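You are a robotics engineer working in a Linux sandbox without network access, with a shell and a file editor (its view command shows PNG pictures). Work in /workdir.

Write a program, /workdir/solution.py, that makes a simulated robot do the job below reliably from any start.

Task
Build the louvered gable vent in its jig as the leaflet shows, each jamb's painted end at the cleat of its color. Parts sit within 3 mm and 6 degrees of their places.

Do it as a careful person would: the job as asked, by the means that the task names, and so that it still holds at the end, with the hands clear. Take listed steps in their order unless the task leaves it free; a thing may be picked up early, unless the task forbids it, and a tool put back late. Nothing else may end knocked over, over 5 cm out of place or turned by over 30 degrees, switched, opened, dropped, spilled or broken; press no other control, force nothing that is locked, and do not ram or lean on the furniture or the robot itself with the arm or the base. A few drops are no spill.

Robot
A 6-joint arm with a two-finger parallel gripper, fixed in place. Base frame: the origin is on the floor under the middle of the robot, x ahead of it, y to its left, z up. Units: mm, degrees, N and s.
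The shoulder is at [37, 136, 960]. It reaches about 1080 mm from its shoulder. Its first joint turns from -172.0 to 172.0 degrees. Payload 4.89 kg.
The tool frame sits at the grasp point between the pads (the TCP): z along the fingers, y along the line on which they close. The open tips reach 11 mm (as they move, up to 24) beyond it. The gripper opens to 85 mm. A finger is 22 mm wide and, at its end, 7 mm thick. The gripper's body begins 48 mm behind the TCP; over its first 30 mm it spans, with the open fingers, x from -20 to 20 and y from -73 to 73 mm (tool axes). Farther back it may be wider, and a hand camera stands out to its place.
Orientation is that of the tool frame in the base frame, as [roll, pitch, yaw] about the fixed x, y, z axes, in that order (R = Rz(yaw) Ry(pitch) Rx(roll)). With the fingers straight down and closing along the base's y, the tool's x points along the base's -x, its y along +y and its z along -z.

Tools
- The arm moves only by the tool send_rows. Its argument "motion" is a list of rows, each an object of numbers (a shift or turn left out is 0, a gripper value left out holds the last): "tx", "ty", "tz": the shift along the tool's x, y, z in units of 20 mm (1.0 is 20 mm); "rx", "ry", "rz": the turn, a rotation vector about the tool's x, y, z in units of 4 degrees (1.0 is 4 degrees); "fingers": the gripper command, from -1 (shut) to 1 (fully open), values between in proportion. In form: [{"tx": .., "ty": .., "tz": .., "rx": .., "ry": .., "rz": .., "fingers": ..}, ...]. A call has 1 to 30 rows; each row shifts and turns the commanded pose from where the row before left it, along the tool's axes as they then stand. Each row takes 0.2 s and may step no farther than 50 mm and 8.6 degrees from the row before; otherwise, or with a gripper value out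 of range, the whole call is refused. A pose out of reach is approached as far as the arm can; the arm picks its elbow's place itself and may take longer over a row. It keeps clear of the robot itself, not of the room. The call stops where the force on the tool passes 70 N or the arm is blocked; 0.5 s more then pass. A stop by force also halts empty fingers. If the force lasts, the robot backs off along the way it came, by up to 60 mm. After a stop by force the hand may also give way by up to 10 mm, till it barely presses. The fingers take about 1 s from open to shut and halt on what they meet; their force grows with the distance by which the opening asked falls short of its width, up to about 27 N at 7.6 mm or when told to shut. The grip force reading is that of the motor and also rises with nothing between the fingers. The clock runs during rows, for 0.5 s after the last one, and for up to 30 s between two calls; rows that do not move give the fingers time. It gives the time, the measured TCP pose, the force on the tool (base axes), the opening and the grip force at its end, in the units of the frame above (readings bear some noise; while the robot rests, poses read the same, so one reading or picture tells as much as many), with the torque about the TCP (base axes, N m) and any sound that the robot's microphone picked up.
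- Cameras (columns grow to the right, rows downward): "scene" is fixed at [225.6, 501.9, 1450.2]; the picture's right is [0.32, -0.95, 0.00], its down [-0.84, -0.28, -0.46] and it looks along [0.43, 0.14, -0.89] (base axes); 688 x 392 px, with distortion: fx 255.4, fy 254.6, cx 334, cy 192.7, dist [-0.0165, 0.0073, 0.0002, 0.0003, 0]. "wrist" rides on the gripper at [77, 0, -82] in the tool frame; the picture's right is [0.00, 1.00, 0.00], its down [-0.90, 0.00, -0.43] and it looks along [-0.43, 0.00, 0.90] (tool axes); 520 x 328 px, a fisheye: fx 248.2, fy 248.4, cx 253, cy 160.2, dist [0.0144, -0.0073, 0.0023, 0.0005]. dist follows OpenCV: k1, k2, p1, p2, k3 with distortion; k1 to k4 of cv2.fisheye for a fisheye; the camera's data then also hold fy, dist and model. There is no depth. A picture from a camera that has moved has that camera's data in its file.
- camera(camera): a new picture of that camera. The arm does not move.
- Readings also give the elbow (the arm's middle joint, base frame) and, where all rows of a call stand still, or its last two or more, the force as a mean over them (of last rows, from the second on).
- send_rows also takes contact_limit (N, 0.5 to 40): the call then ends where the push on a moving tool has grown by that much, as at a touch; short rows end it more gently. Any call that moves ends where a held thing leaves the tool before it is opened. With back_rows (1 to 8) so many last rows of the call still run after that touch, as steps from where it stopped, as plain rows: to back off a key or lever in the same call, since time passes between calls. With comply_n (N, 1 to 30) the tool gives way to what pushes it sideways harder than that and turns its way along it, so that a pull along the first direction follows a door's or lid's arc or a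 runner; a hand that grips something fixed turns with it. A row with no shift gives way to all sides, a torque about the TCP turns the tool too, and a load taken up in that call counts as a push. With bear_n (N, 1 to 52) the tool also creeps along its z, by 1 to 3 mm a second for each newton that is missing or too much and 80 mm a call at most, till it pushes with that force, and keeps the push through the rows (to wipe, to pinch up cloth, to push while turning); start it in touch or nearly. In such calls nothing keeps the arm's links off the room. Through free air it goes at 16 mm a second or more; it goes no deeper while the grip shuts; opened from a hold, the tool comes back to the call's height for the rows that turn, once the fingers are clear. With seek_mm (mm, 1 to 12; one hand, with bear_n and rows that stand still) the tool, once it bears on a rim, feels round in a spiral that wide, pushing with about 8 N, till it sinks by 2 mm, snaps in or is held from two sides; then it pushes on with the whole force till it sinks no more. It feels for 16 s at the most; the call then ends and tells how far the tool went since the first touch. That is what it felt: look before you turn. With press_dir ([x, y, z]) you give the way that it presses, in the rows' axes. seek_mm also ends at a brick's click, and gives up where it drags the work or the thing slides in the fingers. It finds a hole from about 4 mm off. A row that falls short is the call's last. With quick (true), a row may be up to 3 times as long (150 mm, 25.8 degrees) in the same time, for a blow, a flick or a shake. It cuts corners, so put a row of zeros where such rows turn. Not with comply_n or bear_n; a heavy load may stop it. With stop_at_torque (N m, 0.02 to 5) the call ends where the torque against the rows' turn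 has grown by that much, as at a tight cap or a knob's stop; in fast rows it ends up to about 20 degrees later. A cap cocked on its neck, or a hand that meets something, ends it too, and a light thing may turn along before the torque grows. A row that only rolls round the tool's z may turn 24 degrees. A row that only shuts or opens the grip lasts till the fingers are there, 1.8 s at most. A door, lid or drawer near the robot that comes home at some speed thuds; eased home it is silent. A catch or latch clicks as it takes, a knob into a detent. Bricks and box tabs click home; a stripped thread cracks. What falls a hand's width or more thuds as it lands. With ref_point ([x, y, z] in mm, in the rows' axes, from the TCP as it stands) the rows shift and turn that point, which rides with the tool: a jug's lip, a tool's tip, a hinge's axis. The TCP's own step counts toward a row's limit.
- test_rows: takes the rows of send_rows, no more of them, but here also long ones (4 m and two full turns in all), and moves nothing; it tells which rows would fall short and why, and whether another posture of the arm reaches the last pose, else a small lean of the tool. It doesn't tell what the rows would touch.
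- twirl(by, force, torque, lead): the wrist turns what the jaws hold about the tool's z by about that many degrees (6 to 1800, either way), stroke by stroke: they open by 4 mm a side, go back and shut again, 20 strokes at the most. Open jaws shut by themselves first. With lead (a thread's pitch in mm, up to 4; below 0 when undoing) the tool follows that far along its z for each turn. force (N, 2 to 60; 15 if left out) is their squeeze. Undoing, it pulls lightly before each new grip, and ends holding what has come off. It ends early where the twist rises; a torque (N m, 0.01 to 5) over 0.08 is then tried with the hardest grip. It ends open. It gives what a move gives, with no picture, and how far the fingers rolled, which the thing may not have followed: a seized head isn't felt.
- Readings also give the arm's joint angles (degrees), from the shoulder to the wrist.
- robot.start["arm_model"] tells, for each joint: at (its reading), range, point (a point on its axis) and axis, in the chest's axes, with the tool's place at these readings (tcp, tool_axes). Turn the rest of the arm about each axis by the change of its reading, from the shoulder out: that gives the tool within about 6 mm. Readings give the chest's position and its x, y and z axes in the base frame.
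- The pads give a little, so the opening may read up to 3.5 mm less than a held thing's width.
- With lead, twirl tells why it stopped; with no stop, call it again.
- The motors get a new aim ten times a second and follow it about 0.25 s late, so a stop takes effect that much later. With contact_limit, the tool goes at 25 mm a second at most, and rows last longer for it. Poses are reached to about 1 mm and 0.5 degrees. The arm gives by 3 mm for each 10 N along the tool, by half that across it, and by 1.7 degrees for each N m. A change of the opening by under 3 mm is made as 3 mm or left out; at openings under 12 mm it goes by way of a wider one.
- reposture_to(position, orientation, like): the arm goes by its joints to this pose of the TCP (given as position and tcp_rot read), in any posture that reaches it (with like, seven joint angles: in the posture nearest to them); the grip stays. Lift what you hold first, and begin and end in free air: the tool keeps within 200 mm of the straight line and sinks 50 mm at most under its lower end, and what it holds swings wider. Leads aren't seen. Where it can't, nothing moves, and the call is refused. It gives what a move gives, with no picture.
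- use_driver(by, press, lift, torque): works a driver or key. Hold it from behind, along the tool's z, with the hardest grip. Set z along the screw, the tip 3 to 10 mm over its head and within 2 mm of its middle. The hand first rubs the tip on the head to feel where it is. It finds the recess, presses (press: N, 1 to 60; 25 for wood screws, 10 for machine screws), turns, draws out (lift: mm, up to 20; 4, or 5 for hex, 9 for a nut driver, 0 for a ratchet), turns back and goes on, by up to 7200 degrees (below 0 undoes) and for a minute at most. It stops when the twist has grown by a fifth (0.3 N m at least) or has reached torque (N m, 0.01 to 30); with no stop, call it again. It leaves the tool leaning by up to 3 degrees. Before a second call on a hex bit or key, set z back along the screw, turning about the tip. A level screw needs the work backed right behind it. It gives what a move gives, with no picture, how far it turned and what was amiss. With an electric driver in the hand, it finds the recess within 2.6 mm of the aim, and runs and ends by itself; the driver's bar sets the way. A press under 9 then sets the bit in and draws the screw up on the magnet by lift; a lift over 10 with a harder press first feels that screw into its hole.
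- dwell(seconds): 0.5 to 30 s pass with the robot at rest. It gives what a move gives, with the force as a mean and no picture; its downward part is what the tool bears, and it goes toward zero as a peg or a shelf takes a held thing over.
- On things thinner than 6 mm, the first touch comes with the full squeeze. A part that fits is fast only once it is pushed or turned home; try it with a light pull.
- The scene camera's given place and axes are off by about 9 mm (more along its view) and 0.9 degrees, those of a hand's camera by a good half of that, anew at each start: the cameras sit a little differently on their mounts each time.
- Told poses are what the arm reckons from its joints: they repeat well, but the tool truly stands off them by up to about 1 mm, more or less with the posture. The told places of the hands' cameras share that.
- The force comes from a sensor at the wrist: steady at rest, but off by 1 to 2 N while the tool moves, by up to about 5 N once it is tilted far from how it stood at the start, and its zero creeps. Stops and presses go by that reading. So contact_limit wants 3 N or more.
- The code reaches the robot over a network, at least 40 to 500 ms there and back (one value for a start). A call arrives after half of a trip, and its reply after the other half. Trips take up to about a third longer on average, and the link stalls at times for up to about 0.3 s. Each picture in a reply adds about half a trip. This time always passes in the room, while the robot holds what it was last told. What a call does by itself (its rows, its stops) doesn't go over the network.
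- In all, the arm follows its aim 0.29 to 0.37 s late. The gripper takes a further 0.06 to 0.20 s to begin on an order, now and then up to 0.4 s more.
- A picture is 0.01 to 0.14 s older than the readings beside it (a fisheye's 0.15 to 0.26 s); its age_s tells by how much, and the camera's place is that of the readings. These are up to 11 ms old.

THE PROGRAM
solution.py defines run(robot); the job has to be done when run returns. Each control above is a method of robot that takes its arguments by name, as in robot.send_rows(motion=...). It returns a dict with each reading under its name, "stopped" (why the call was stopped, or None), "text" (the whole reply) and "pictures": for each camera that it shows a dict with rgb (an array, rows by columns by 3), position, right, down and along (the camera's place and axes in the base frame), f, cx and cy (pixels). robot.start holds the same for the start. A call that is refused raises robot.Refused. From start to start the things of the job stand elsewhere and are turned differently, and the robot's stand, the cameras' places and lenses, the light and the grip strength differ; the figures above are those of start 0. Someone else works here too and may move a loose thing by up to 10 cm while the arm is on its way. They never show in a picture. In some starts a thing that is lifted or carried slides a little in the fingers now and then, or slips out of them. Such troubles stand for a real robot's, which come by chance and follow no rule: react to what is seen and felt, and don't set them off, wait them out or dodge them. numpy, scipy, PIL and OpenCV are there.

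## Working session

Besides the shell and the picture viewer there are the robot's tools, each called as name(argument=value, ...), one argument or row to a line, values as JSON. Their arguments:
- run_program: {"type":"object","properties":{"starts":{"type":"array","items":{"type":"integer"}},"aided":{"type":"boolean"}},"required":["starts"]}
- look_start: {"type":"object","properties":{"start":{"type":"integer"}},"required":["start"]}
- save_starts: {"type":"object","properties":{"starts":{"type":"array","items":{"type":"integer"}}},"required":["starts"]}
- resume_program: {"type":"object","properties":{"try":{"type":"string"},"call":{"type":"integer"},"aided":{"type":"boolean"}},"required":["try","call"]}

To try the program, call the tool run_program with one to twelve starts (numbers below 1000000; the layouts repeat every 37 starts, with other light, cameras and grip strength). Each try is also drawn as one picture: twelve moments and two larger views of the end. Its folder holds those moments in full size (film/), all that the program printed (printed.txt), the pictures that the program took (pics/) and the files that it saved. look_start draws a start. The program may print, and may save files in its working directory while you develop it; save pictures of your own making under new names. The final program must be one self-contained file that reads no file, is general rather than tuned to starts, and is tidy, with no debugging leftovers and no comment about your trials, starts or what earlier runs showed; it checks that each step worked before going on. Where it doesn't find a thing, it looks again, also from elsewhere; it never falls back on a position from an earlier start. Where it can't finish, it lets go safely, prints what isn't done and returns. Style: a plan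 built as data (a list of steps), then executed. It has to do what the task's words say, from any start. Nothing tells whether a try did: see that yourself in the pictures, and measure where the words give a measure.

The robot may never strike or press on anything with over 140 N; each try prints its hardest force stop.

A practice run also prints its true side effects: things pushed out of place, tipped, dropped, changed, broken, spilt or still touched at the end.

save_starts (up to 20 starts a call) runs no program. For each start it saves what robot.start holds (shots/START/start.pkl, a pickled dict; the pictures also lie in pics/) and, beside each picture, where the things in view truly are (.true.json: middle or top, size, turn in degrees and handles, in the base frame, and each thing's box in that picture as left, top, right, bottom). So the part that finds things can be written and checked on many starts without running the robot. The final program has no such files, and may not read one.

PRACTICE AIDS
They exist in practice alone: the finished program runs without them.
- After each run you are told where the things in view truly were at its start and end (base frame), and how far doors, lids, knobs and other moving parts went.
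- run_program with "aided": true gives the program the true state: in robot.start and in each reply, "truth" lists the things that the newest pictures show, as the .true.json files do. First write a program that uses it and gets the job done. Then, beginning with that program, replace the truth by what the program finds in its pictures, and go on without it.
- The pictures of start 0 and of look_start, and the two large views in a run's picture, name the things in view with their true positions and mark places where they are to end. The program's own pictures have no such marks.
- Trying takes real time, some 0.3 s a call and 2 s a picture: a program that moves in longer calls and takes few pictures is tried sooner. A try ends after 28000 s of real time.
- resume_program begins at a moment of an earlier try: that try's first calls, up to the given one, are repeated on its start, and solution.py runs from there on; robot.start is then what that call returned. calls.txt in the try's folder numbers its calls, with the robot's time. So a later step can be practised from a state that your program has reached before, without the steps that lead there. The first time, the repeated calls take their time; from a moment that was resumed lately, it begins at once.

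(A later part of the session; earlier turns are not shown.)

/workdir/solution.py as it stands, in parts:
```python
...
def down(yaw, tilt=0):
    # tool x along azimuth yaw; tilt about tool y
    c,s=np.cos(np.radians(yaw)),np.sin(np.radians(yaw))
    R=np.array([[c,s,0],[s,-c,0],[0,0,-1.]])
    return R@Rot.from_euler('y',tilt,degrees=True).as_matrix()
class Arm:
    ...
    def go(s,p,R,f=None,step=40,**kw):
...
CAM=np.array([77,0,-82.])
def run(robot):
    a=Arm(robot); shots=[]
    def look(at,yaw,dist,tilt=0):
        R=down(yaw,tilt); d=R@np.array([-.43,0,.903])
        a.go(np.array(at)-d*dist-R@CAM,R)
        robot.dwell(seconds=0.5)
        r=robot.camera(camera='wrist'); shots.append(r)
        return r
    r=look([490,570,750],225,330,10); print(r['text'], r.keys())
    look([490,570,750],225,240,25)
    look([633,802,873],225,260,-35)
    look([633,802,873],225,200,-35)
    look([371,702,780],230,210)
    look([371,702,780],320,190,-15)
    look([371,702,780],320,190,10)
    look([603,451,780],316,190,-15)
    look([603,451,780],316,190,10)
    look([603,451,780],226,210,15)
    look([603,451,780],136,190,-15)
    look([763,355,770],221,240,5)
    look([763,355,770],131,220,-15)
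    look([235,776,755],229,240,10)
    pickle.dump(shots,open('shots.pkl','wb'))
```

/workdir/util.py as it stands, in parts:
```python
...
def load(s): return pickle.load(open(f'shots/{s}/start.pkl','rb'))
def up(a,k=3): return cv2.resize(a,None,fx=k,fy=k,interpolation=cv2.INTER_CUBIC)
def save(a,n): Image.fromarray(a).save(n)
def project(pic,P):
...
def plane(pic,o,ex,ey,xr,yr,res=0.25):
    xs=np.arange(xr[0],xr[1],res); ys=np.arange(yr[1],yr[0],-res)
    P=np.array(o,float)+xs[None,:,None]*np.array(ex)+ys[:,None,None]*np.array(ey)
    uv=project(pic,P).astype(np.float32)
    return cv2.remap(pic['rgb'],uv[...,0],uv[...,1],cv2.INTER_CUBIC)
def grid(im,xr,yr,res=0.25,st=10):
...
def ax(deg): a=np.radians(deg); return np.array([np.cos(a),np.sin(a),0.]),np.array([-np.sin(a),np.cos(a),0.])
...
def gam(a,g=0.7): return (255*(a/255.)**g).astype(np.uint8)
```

View /workdir/v/a.png

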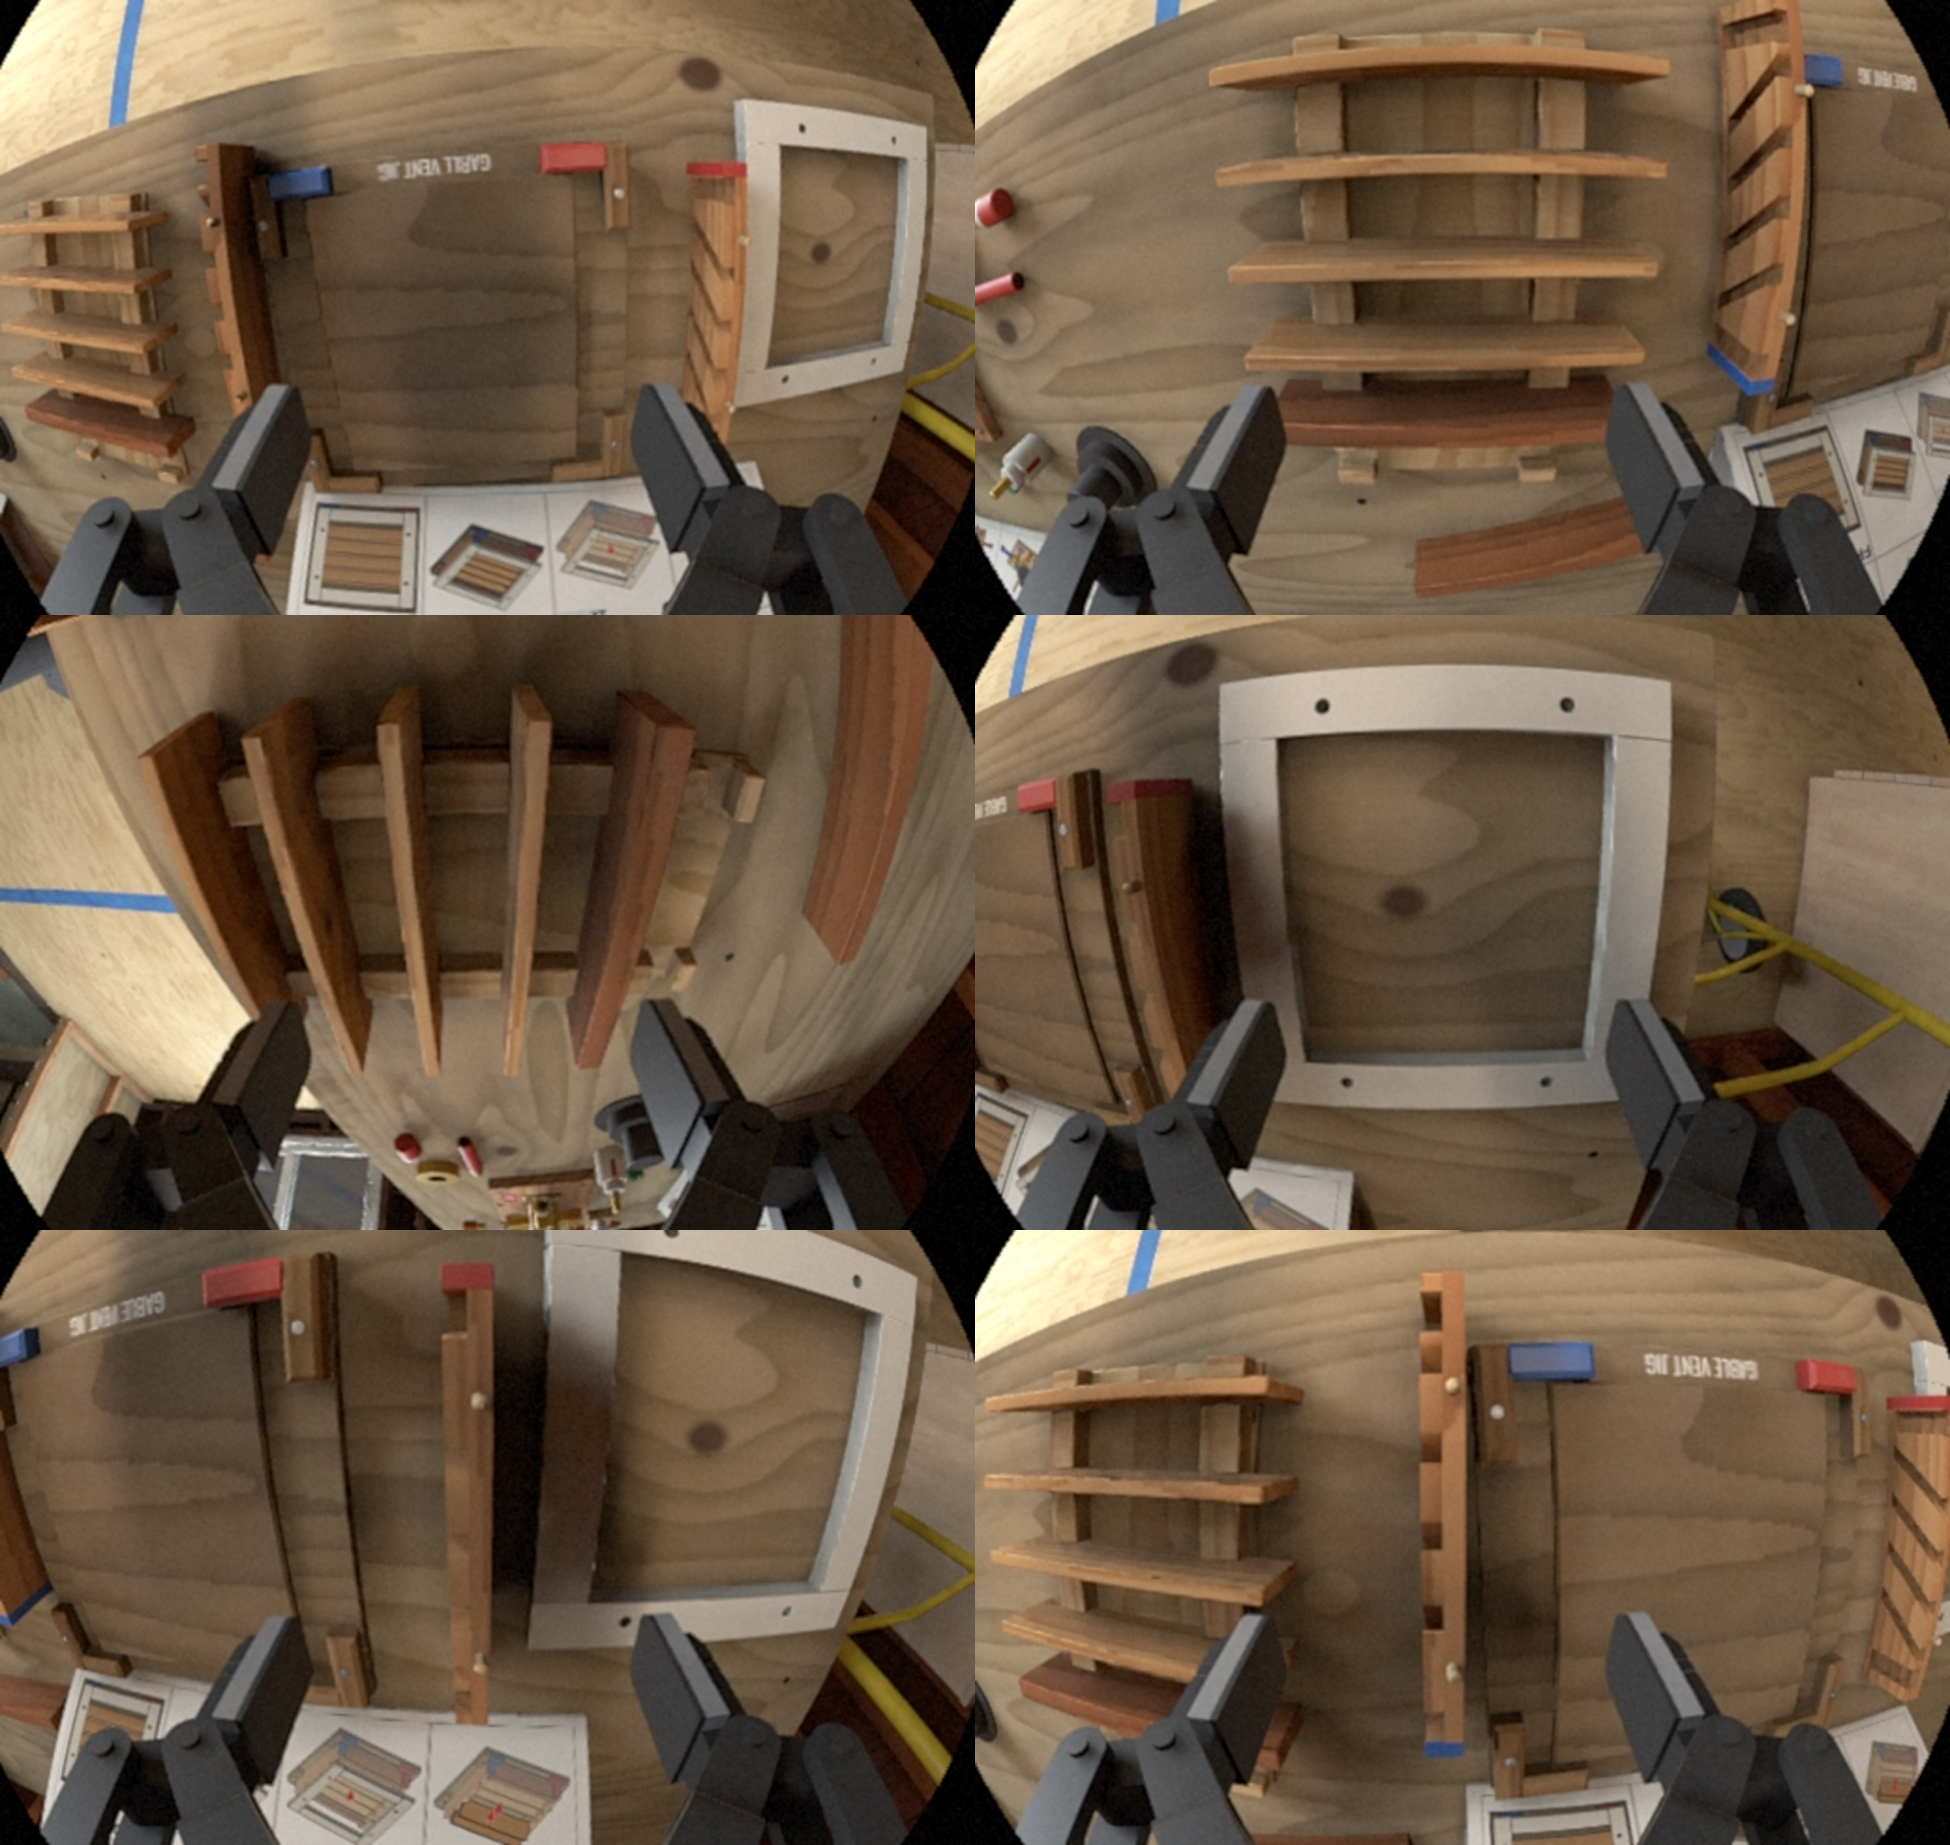

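```bash
cd /workdir; cat >> util.py <<'E'
from scipy.spatial.transform import Rotation as Rot
from scipy.optimize import least_squares
def corrected(pic,h):
    q=dict(pic); R=np.stack([pic['right'],pic['down'],pic['along']],1)
    U,_,V=np.linalg.svd(R); R=U@V
    q['position']=pic['position']+R@h[:3]; R=R@Rot.from_rotvec(np.radians(h[3:6])).as_matrix()
    q['right'],q['down'],q['along']=R.T
    if len(h)>6:
        q['f']=pic['f']*(1+h[6]/100);q['fy']=pic['fy']*(1+h[6]/100);q['cx']=pic['cx']+h[7];q['cy']=pic['cy']+h[8]
    return q
def rays(pic,uv):
    a=(uv[...,0]-pic['cx'])/pic['f'];b=(uv[...,1]-pic['cy'])/pic['fy'];k=pic['dist']; r=np.hypot(a,b)+1e-12
    if pic['model']=='fisheye':
        t=r.copy()
        for _ in range(6): t2=t*t; t=r/(1+t2*(k[0]+t2*(k[1]+t2*(k[2]+t2*k[3]))))
    else:
        q=r.copy()
        for _ in range(8): q2=q*q; q=r/(1+q2*(k[0]+q2*(k[1]+q2*k[4])))
        t=np.arctan(q)
    s=np.sin(t)/r
    return (a*s)[...,None]*pic['right']+(b*s)[...,None]*pic['down']+np.cos(t)[...,None]*pic['along']
E
cat > ba.py <<'E'
from util import *
import sys
def tracks(S,h,z=745):
    F=[]
    sift=cv2.SIFT_create(contrastThreshold=0.008,edgeThreshold=6)
    for p in S:
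        q=corrected(p,h); c=q['position']+q['along']*(z-q['position'][2])/q['along'][2]
        res=0.6; im=plane(q,[c[0],c[1],z],[1,0,0],[0,1,0],(-220,220),(-220,220),res)
        g=cv2.cvtColor(gam(im,.7),cv2.COLOR_RGB2GRAY)
        kp=sift.detect(g); 
        for k in kp: k.angle=0
        kp=list({(round(k.pt[0],1),round(k.pt[1],1)):k for k in kp if k.size>3}.values())
        kp,de=sift.compute(g,kp)
        P=np.array([[c[0]-220+k.pt[0]*res-.15,c[1]+220-k.pt[1]*res+.15,z] for k in kp]); uv=project(q,P)
        ok=(uv[:,0]>25)&(uv[:,0]<495)&(uv[:,1]>6)&(uv[:,1]<320)&~((uv[:,1]>195)&((uv[:,0]<175)|(uv[:,0]>328)))
        F.append((P[ok],uv[ok],de[ok]))
    M=[]
    for i in range(len(S)):
        for j in range(i):
            if len(F[i][0])<3 or len(F[j][0])<3: continue
            D=np.linalg.norm(F[i][2][:,None]-F[j][2][None],axis=2); G=np.linalg.norm(F[i][0][:,None]-F[j][0][None],axis=2)
            D[G>25]=1e4; b=D.argmin(1); s=np.sort(D,1)
            for a in np.where((s[:,0]<170)&(s[:,0]<.6*s[:,1])&(D.argmin(0)[b]==np.arange(len(b))))[0]: M.append((i,j,*F[i][1][a],*F[j][1][b[a]]))
    return np.array(M)
def calib(S,n=6):
    h=np.zeros(n)
    for it in range(2):
        M=tracks(S,h); I=M[:,0].astype(int);J=M[:,1].astype(int)
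        def res(h):
            Q=[corrected(p,h) for p in S]; a=np.zeros((len(M),3));b=a.copy()
            for k,q in enumerate(Q): a[I==k]=rays(q,M[I==k,2:4]); b[J==k]=rays(q,M[J==k,4:6])
            C=np.array([q['position'] for q in Q]); nn=np.cross(a,b); nn/=np.linalg.norm(nn,axis=1)[:,None]
            return ((C[I]-C[J])*nn).sum(1)
        r=least_squares(res,h,loss='soft_l1',f_scale=.5); r=least_squares(res,r.x,loss='cauchy',f_scale=.3); h=r.x
        print(len(M),h.round(2),np.median(abs(res(h))))
    return h
if __name__=='__main__':
    S=[s['pictures']['wrist'] for s in pickle.load(open(sys.argv[1],'rb'))]
    calib(S,9); h=calib(S); np.save(sys.argv[1]+'.h.npy',h)
E
python3 ba.py runs/005_start0/shots.pkl
```

```text
288 [ 1.14  1.54  1.59 -0.02  0.49  0.49  0.82  1.08 -0.46] 0.37640633904232246
295 [ 1.28  2.48  0.02 -0.61  0.77  0.6   1.39  2.24  3.18] 0.3463202261691478
288 [ 1.14  1.87  3.69 -0.05  0.24  0.46] 0.3820908052055989
297 [ 0.83  1.83  4.06 -0.01  0.31  0.52] 0.3512711603099561
```

```bash
cd /workdir; python3 -c "
from util import *
h=np.load('runs/005_start0/shots.pkl.h.npy')
S=[corrected(s['pictures']['wrist'],h) for s in pickle.load(open('runs/005_start0/shots.pkl','rb'))]
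ex,ey=ax(-40)
ims=[]
for i in (5,):
    xr=(-125,125);yr=(-40,45)
    ims.append(grid(gam(plane(S[i],np.array([371,702,773])+9*ex,ey,Z,xr,yr,0.16)),xr,yr,0.16))
for i in (4,5,6):
    xr=(-125,125);yr=(-20,20)
    ims.append(grid(gam(plane(S[i],np.array([371,702,796]),ey,-ex,xr,yr,0.16)),xr,yr,0.16))
ex,ey=ax(136)
for i in (9,7):
    ims.append(grid(gam(plane(S[i],np.array([603,451,796]),ey,-ex,xr,yr,0.16)),xr,yr,0.16))
save(np.vstack(ims),'v/b.png')
ex,ey=ax(-48)
xr=(-150,150);yr=(-150,150)
save(np.hstack([grid(gam(plane(S[i],np.array([495,575,765]),ex,ey,xr,yr,0.3),.6),xr,yr,0.3) for i in (1,4)]),'v/a.png')
"
```

```text
(no output)
```

View /workdir/v/b.png

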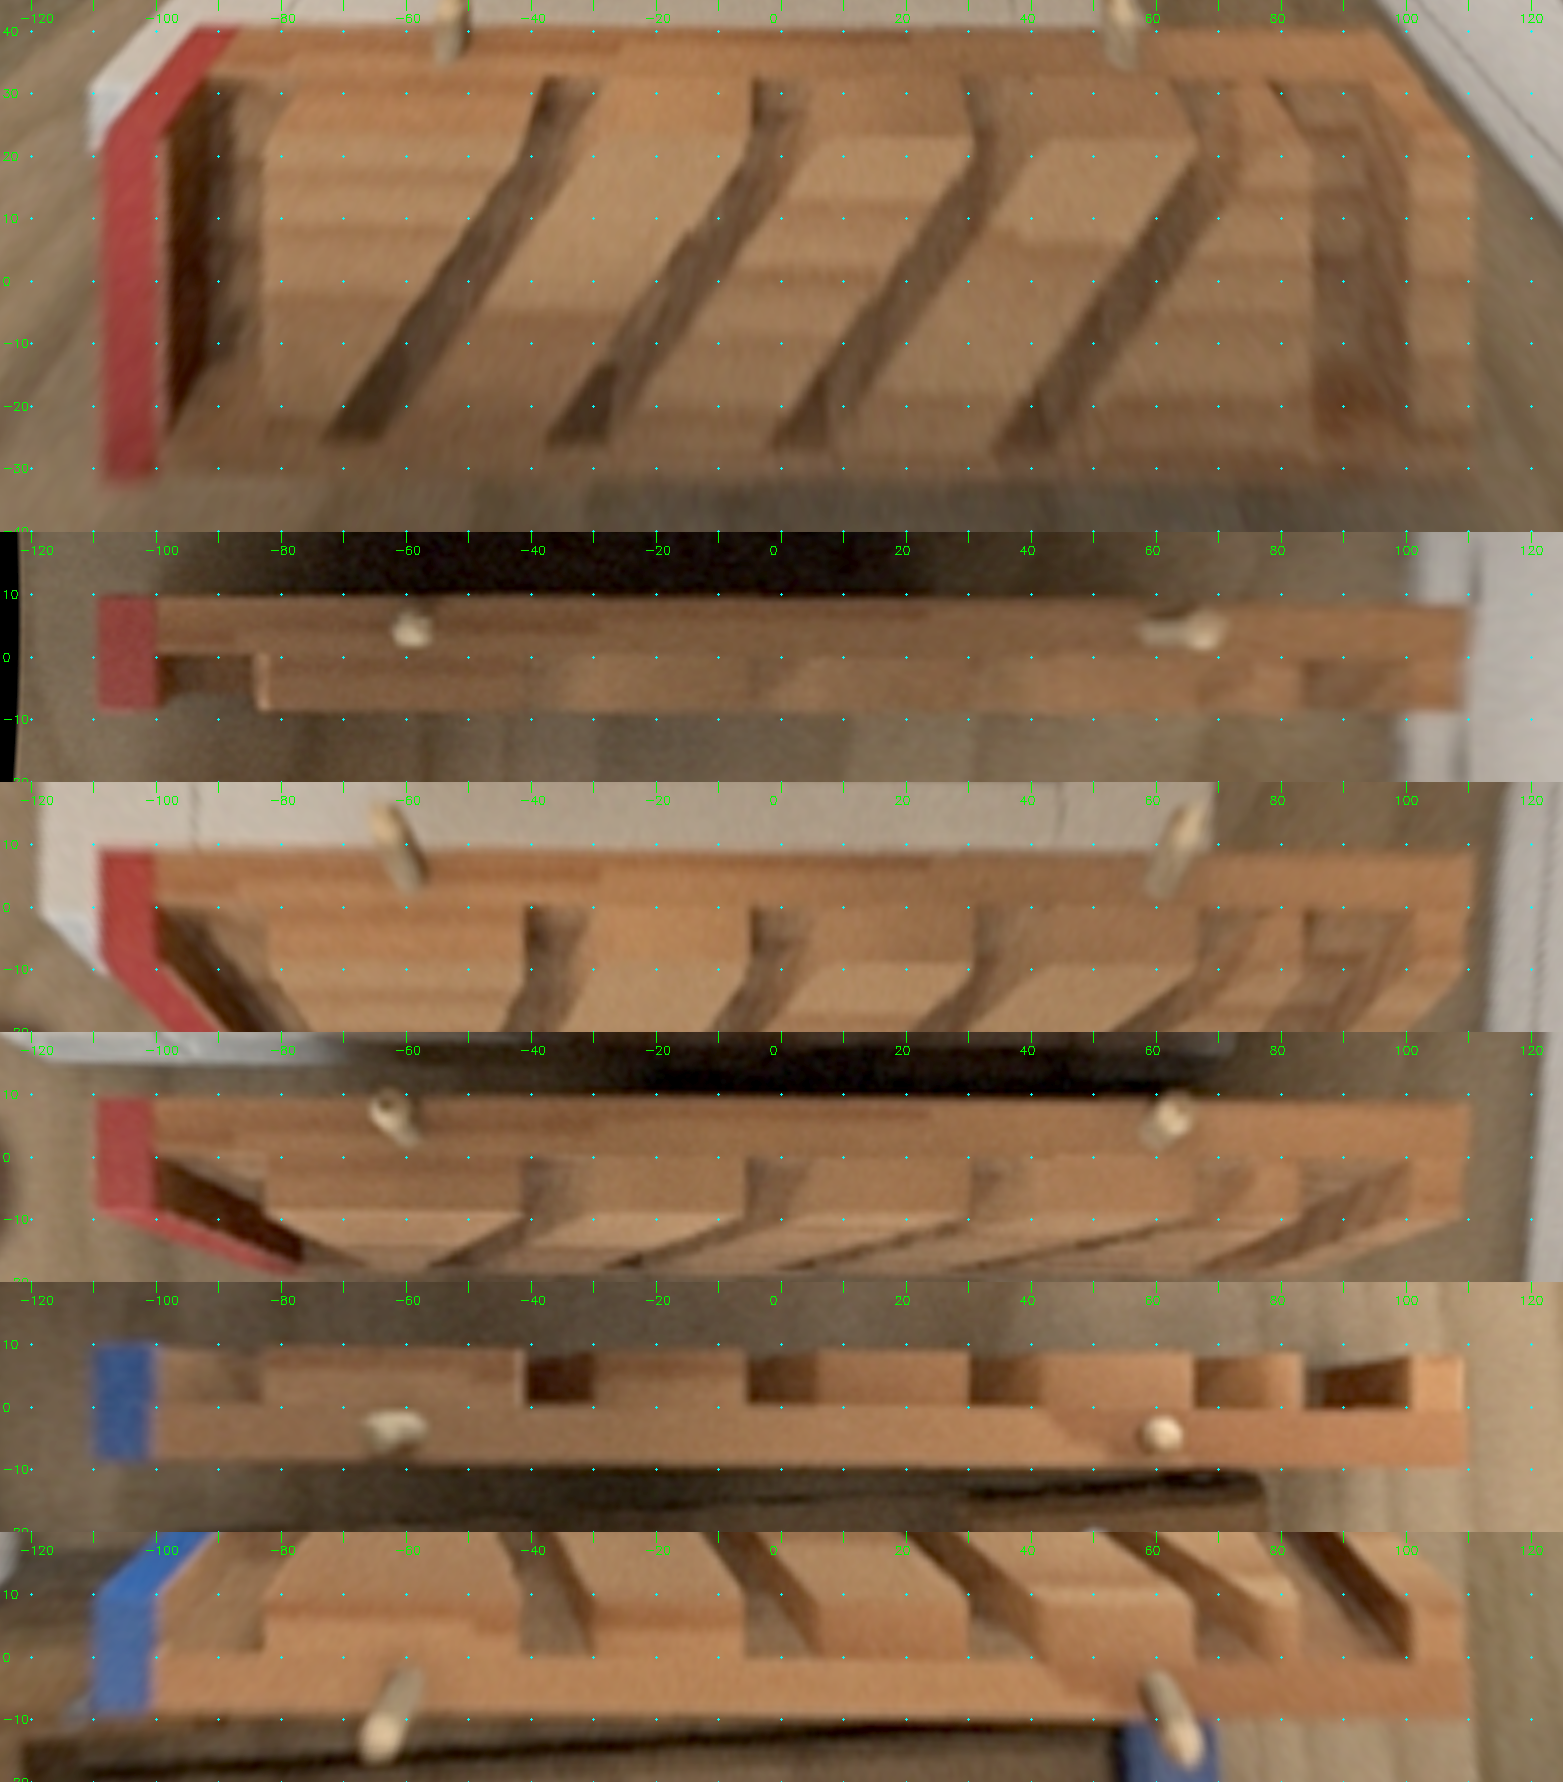

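View /workdir/v/a.png

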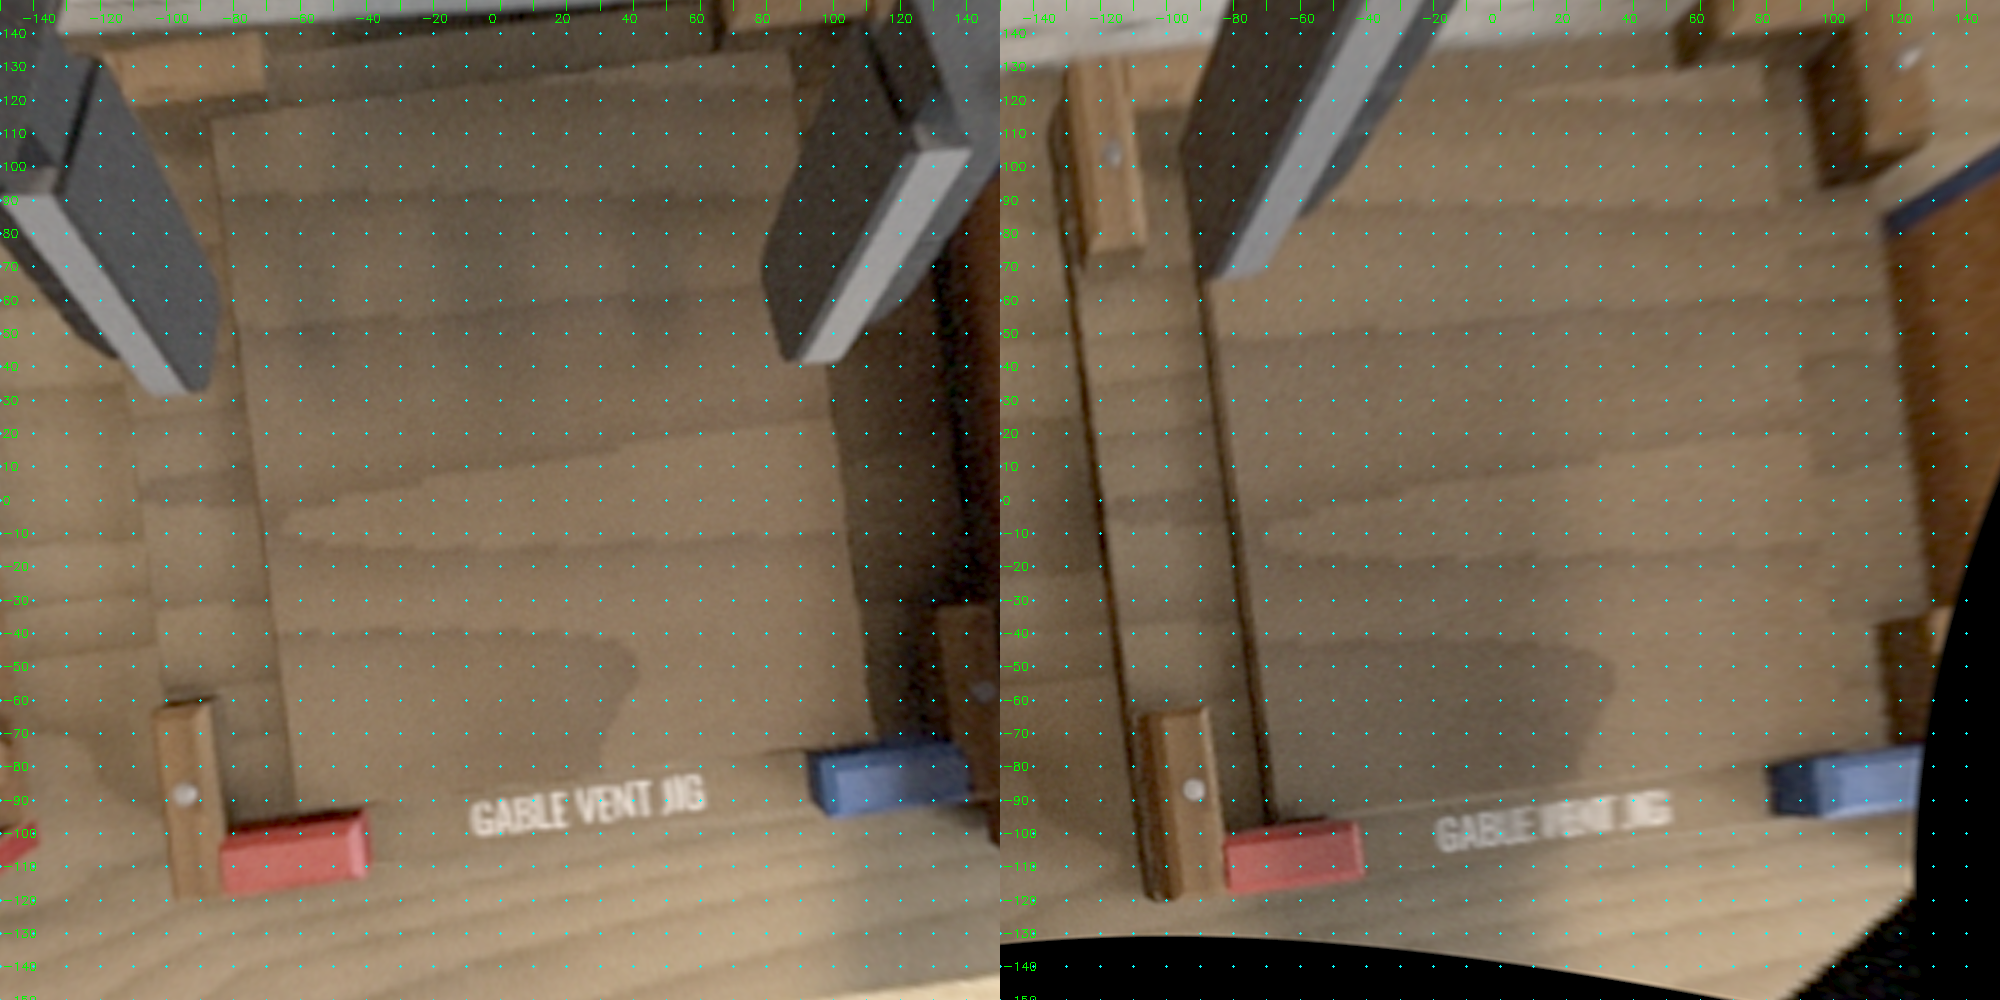

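```bash
cd /workdir; python3 - <<'E'
s=open('solution.py').read()
i=s.index('def run')
s=s[:i]+'''def run(robot):
    a=Arm(robot); shots=[]
    def look(at,yaw,dist,tilt=0,f=None):
        R=down(yaw,tilt); d=R@np.array([-.43,0,.903])
        p=np.array(at)-d*dist-R@CAM
        if np.linalg.norm(p-a.p)>120 and a.p[2]<900: a.go(a.p+[0,0,50],a.R)
        a.go(p,R,f)
        robot.dwell(seconds=0.5)
        r=robot.camera(camera='wrist'); r['read']=a.last; shots.append(r)
        return r
    c,s=np.cos(np.radians(-42)),np.sin(np.radians(-42))
    J=lambda x,y,z: [516.4+c*x-s*y,578.1+s*x+c*y,z]
    look([235,776,755],229,270,10)
    look([235,776,755],139,250,0)
    look([235,776,755],319,250,0)
    look([235,776,755],229,250,-20)
    look(J(0,0,750),228,270,10)
    look(J(0,0,750),318,270,10,-1)
    look(J(-100,-100,750),318,190,0,-1)
    look(J(-100,-100,750),228,190,20)
    look(J(-100,-100,750),138,190,0,-.5)
    look(J(100,-100,750),138,190,0,-1)
    look(J(100,-100,750),228,190,20)
    look(J(0,0,750),138,270,10)
    look(J(-100,100,750),228,200,0)
    look(J(-100,100,750),318,200,-5)
    look(J(100,100,750),228,200,0)
    look(J(0,0,750),228,250,-25)
    look([677+62,279-72,772],221,170,-35,0)
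    look([677-62,279+72,772],221,170,-35,-.8)
    look([866+75,542-52,765],235,200,-30,-1)
    look([603,451,775],316,180,-35,-1)
    pickle.dump(shots,open('shots.pkl','wb'))
'''
open('solution.py','w').write(s)
E
```

```text
(no output)
```

run_program(
  starts=[0],
)

```text
start 0: the program ran to its end; ended at 112 s after 69 calls; force stops 0; side effects: none; picture: runs/006_start0/film.png
truly, at the start (base frame, mm): red tipped jamb middle [371.0, 702.0, 773.0], turned -40.0 degrees; blue tipped jamb middle [603.0, 451.0, 773.0], turned 136.0 degrees; louver slat middle [677.0, 279.0, 772.0], turned -49.0 degrees; louver slat middle [711.0, 309.0, 772.0], turned -49.0 degrees; louver slat middle [746.0, 340.0, 772.0], turned -49.0 degrees; louver slat middle [780.0, 370.0, 772.0], turned -49.0 degrees; thick frame rail middle [815.0, 400.0, 771.0], turned -49.0 degrees; thick frame rail middle [866.0, 542.0, 765.0], turned -35.0 degrees; face frame middle [235.0, 776.0, 747.0], turned -131.0 degrees; slat stand middle [763.0, 355.0, 751.0], turned -49.0 degrees
truly, at the end (base frame, mm): red tipped jamb middle [371.0, 702.0, 773.0], turned -40.0 degrees; blue tipped jamb middle [603.0, 451.0, 773.0], turned 136.0 degrees; louver slat middle [677.0, 279.0, 772.0], turned -49.0 degrees; louver slat middle [711.0, 309.0, 772.0], turned -49.0 degrees; louver slat middle [746.0, 340.0, 772.0], turned -49.0 degrees; louver slat middle [780.0, 370.0, 772.0], turned -49.0 degrees; thick frame rail middle [815.0, 400.0, 771.0], turned -49.0 degrees; thick frame rail middle [866.0, 542.0, 765.0], turned -35.0 degrees; face frame middle [235.0, 776.0, 747.0], turned -131.0 degrees; slat stand middle [763.0, 355.0, 751.0], turned -49.0 degrees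; leaflet middle [633.0, 802.0, 873.0], turned -45.0 degrees
.3, -0.1] [49.6, 28.5, 0.0, 92.4, 120.9, 89.9, 91.7] []
go [520.3 440.  839.6] got [520.1, 440.2, 839.8] [0.1 0.2 0.1] None [-0.4, -0.1, 0.7] [31.5, 30.6, 0.0, 97.9, 128.4, 89.8, 73.6] []
go [541.3 456.4 835.8] got [541.3, 456.6, 835.9] [-0.07  0.1   0.19] None [-0.3, -1.1, 1.3] [33.6, 42.9, 0.0, 73.6, 96.9, 94.9, -13.3] []
go [541.3 456.4 885.8] got [541.5, 456.8, 885.9] [0.07 0.   0.09] None [-0.7, -1.0, 0.3] [33.7, 40.0, 0.0, 70.8, 91.3, 94.9, -13.4] []
go [508.7 585.1 916.1] got [509.0, 585.2, 916.4] [ 0.32  0.1  -0.1 ] None [0.7, -0.7, 0.5] [38.7, 37.4, 0.0, 73.5, 109.0, 80.1, 80.5] []
go [503.  712.6 848.6] got [502.4, 712.1, 848.4] [-0.2  0.2 -0.1] None [0.4, -0.8, 0.4] [48.9, 55.8, 0.0, 50.2, 105.9, 89.8, 0.8] []
go [522.  707.6 847.4] got [522.0, 707.8, 847.0] [-0.1 -0.1 -0. ] None [0.2, -0.5, 0.7] [46.3, 56.5, 0.0, 49.1, 105.3, 84.9, -91.8] []
go [522.  707.6 897.4] got [521.8, 707.7, 897.5] [-0.1 -0.1 -0. ] None [0.3, 0.1, -0.3] [46.3, 54.4, 0.0, 45.6, 99.8, 84.9, -91.7] []
go [651.6 578.8 848.6] got [651.3, 578.1, 847.8] [0.  0.1 0. ] None [-0.7, 0.2, 0.2] [35.1, 53.9, 0.0, 53.9, 107.7, 90.0, -13.0] []
go [651.6 578.8 898.6] got [651.7, 579.0, 898.4] [ 0.1  0.1 -0.1] None [-0.2, -0.1, -0.1] [35.1, 51.8, 0.0, 50.3, 102.1, 90.1, -13.0] []
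go [457.3 512.4 867.4] got [457.1, 512.3, 868.1] [0. 0. 0.] None [0.7, 0.8, -0.6] [38.8, 25.6, 0.0, 113.8, 164.1, 86.1, -8.4] []
go [457.3 512.4 917.4] got [457.3, 512.4, 917.9] [-0.14  0.1  -0.09] None [0.5, 0.7, -0.8] [38.8, 20.4, 0.0, 111.6, 156.6, 86.1, -8.4] []
go [710.5 182.2 832.8] got [710.1, 183.0, 833.0] [ 0.04  0.4  -0.08] None [0.2, 1.6, -0.5] [-4.3, 33.1, 0.0, 113.5, 172.6, 66.3, -39.8] []
go [710.5 182.2 882.8] got [710.0, 182.3, 882.7] [ 0.04  0.4  -0.08] None [0.7, 0.6, -1.2] [-4.4, 27.2, 0.0, 112.6, 165.7, 66.2, -39.9] []
go [586.5 326.2 832.8] got [586.4, 326.3, 833.2] [0.16 0.3  0.08] None [0.3, 0.6, -0.6] [13.2, 29.0, 0.0, 124.7, 185.2, 74.7, -23.4] []
go [586.5 326.2 882.8] got [586.2, 326.2, 883.2] [0.01 0.3  0.16] None [0.6, 0.8, -0.9] [13.1, 22.0, 0.0, 123.8, 177.3, 74.5, -23.4] []
go [908.3 443.2 845.9] got [907.8, 443.0, 845.0] [-0.15  0.3   0.09] None [0.6, -0.1, -0.6] [14.8, 63.7, 0.0, 46.1, 133.3, 71.2, -36.2] []
go [908.3 443.2 895.9] got [908.0, 443.3, 894.9] [-0.05  0.1   0.09] None [0.7, 0.6, -0.9] [14.8, 60.9, 0.0, 44.3, 128.8, 71.2, -36.1] []
go [636.5 418.7 840.7] got [636.1, 418.3, 841.3] [-0.03 -0.3   0.24] None [1.4, 0.1, 0.9] [15.1, 44.8, 0.0, 73.9, 98.7, 60.3, -126.1] []
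```

```bash
cd /workdir; python3 ba.py runs/006_start0/shots.pkl; python3 -c "
from util import *
S=[s['pictures']['wrist'] for s in pickle.load(open('runs/006_start0/shots.pkl','rb'))]
g=lambda i: gam(up(S[i]['rgb'],1.9),.65)
save(np.vstack([np.hstack([g(6),g(8)]),np.hstack([g(16),g(17)]),np.hstack([g(18),g(19)])]),'v/a.png')
"
```

```text
607 [ 1.11  1.45  3.95  0.26 -0.01  0.45 -0.01 -1.12 -1.32] 0.28605843777557016
581 [ 1.09  1.53  3.84  0.29  0.13  0.45  0.1  -0.54 -1.33] 0.2902280105015672
607 [ 1.19  1.69  3.81 -0.01  0.23  0.47] 0.28289451160402956
534 [1.22 1.8  3.87 0.03 0.22 0.46] 0.28011543790007803
```

View /workdir/v/a.png

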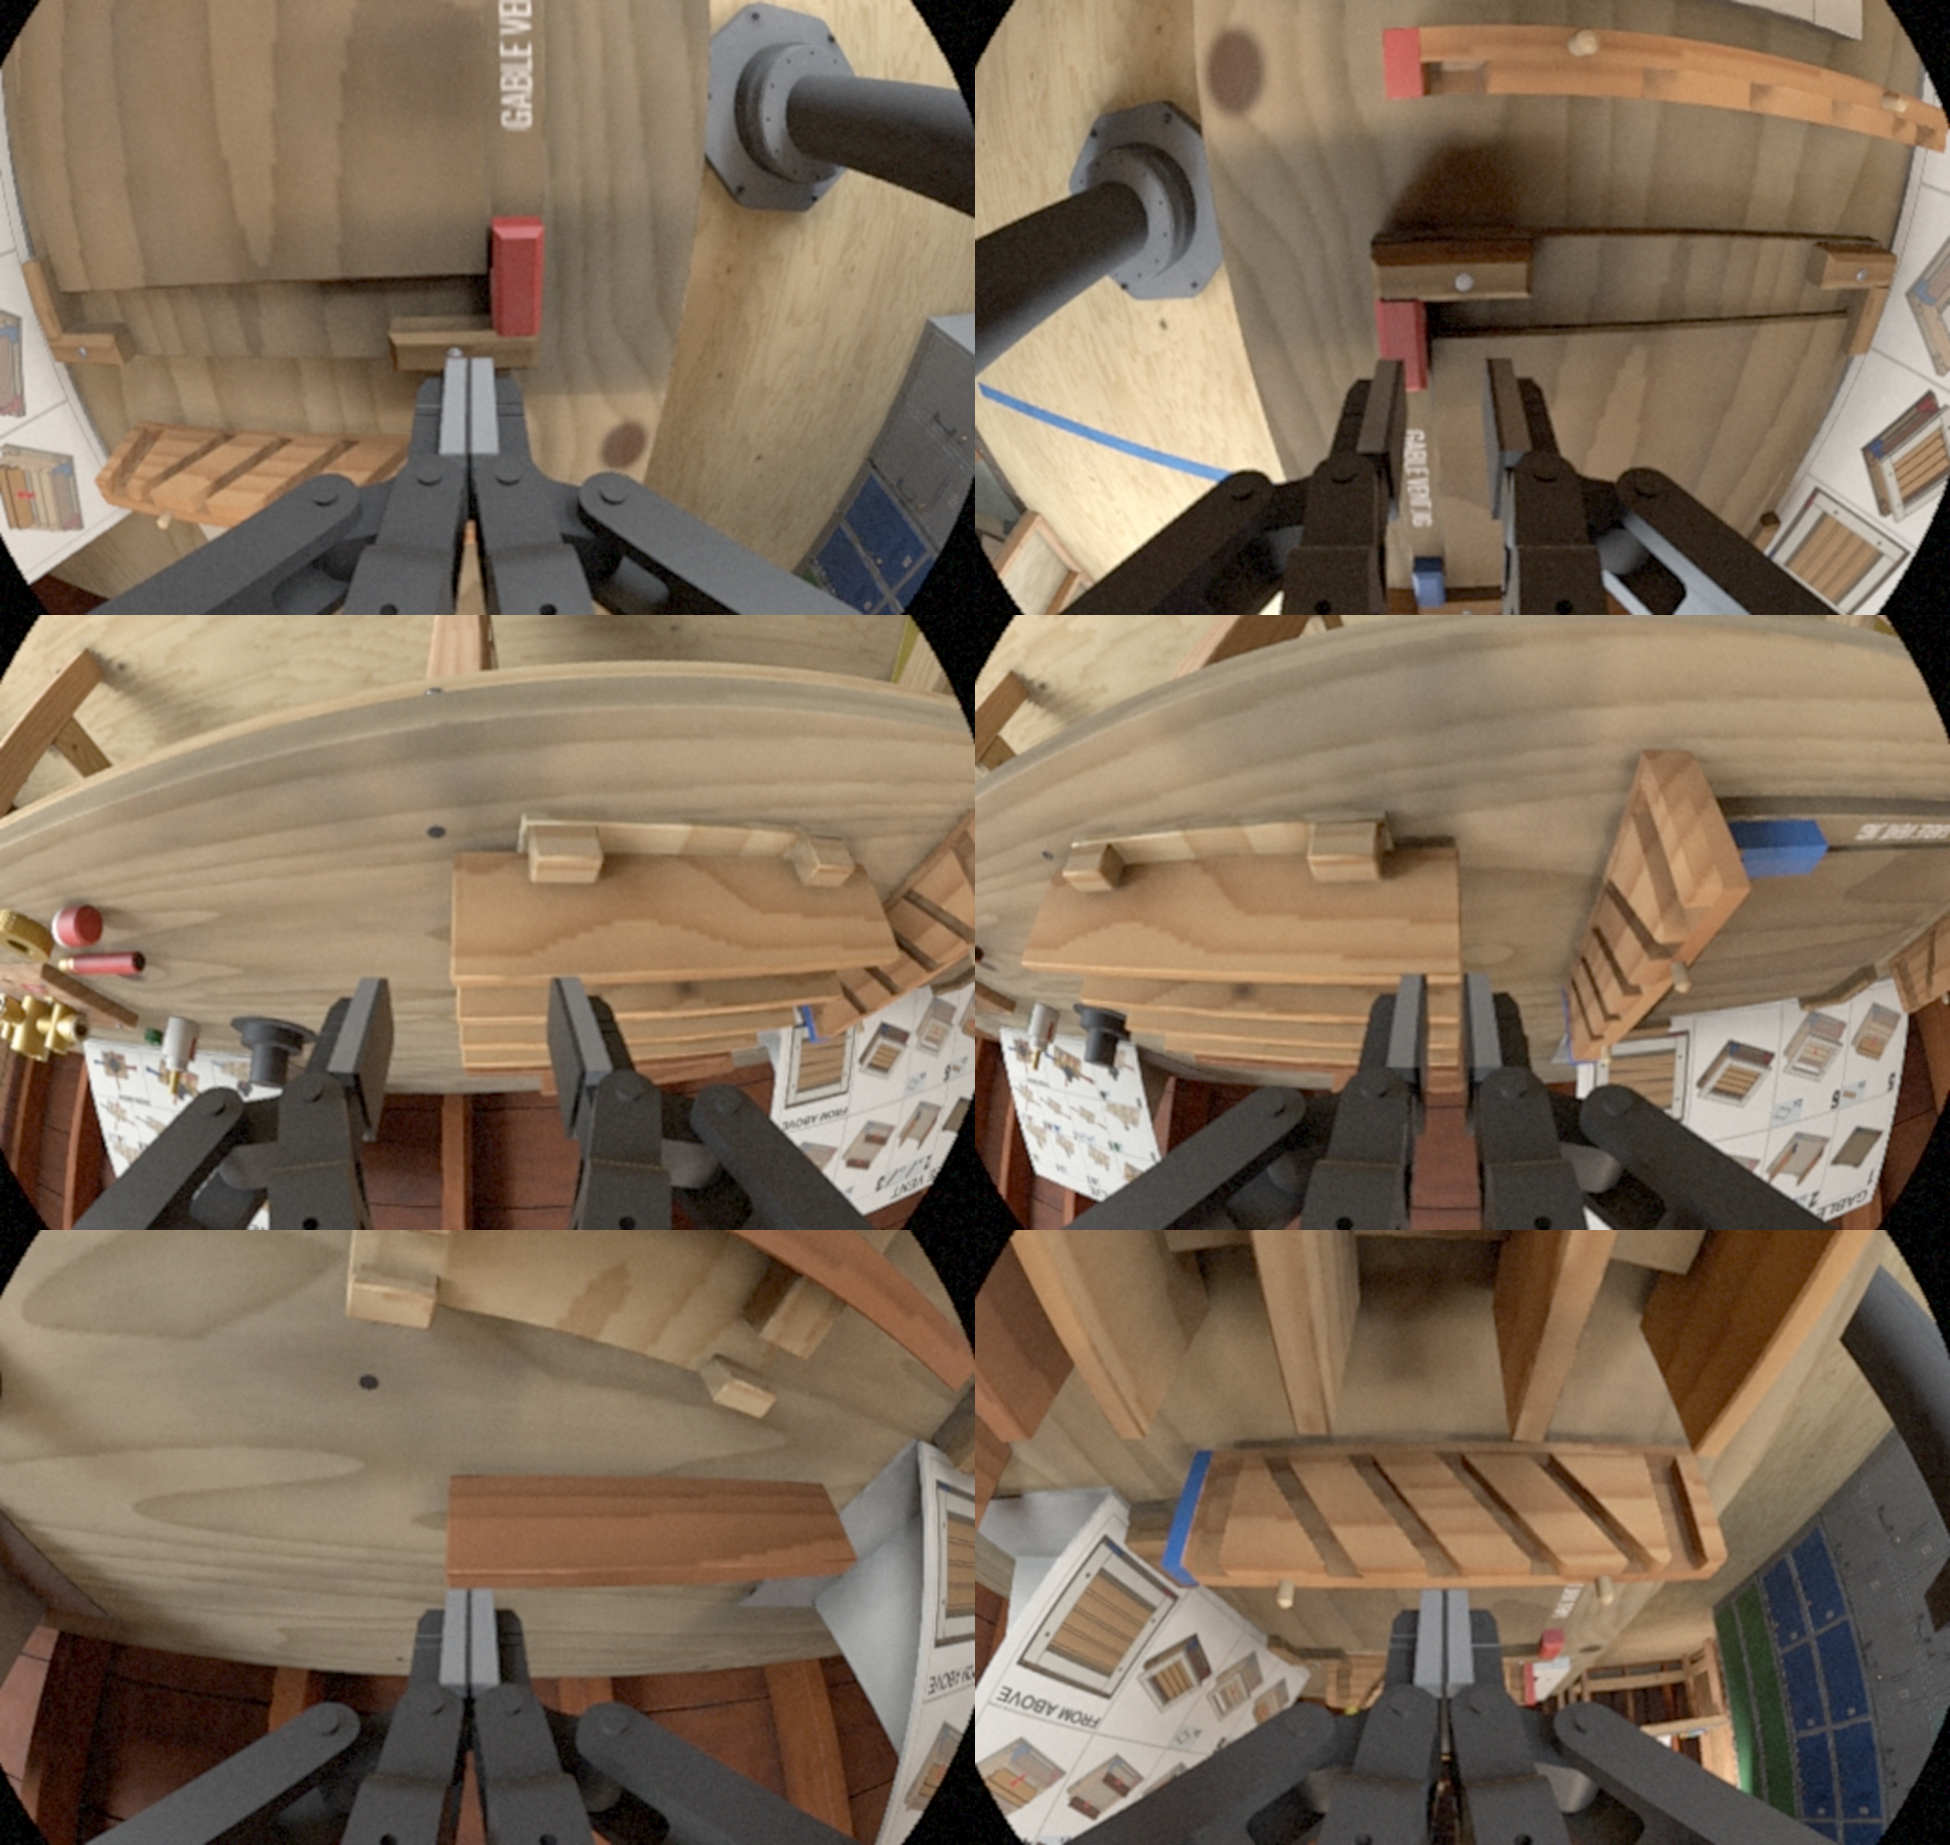

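```bash
cd /workdir; python3 -c "
from util import *
h=np.load('runs/006_start0/shots.pkl.h.npy')
S=[corrected(s['pictures']['wrist'],h) for s in pickle.load(open('runs/006_start0/shots.pkl','rb'))]
ex,ey=ax(-42); O=np.array([516.4,578.1,0])
for i in range(4,16): d=S[i]['position']-O; print(i,round(d@ex),round(d@ey),round(d[2]))
def v(i,z,xr,yr,res=.2): return grid(gam(plane(S[i],O+Z*z,ex,ey,xr,yr,res),.6),xr,yr,res)
xr=(-135,-40);yr=(-140,-55)
rows=[np.hstack([v(i,z,xr,yr) for i in (6,7,8,4)]) for z in (768,752)]
xr=(40,135)
rows+=[np.hstack([v(i,z,xr,yr) for i in (9,10,11,4)]) for z in (768,)]
xr=(-135,-40);yr=(55,140)
rows+=[np.hstack([v(i,768,xr,yr) for i in (12,13)]+[v(i,768,(40,135),yr) for i in (14,11)])]
save(np.vstack(rows),'v/a.png')
"
```

```text
4 -1 -70 1007
5 71 0 1007
6 -21 -100 919
7 -101 -116 936
8 -179 -99 919
9 21 -99 919
10 98 -117 936
11 -70 2 1007
12 -101 16 928
13 -2 99 919
14 99 16 927
15 -1 -189 909
```

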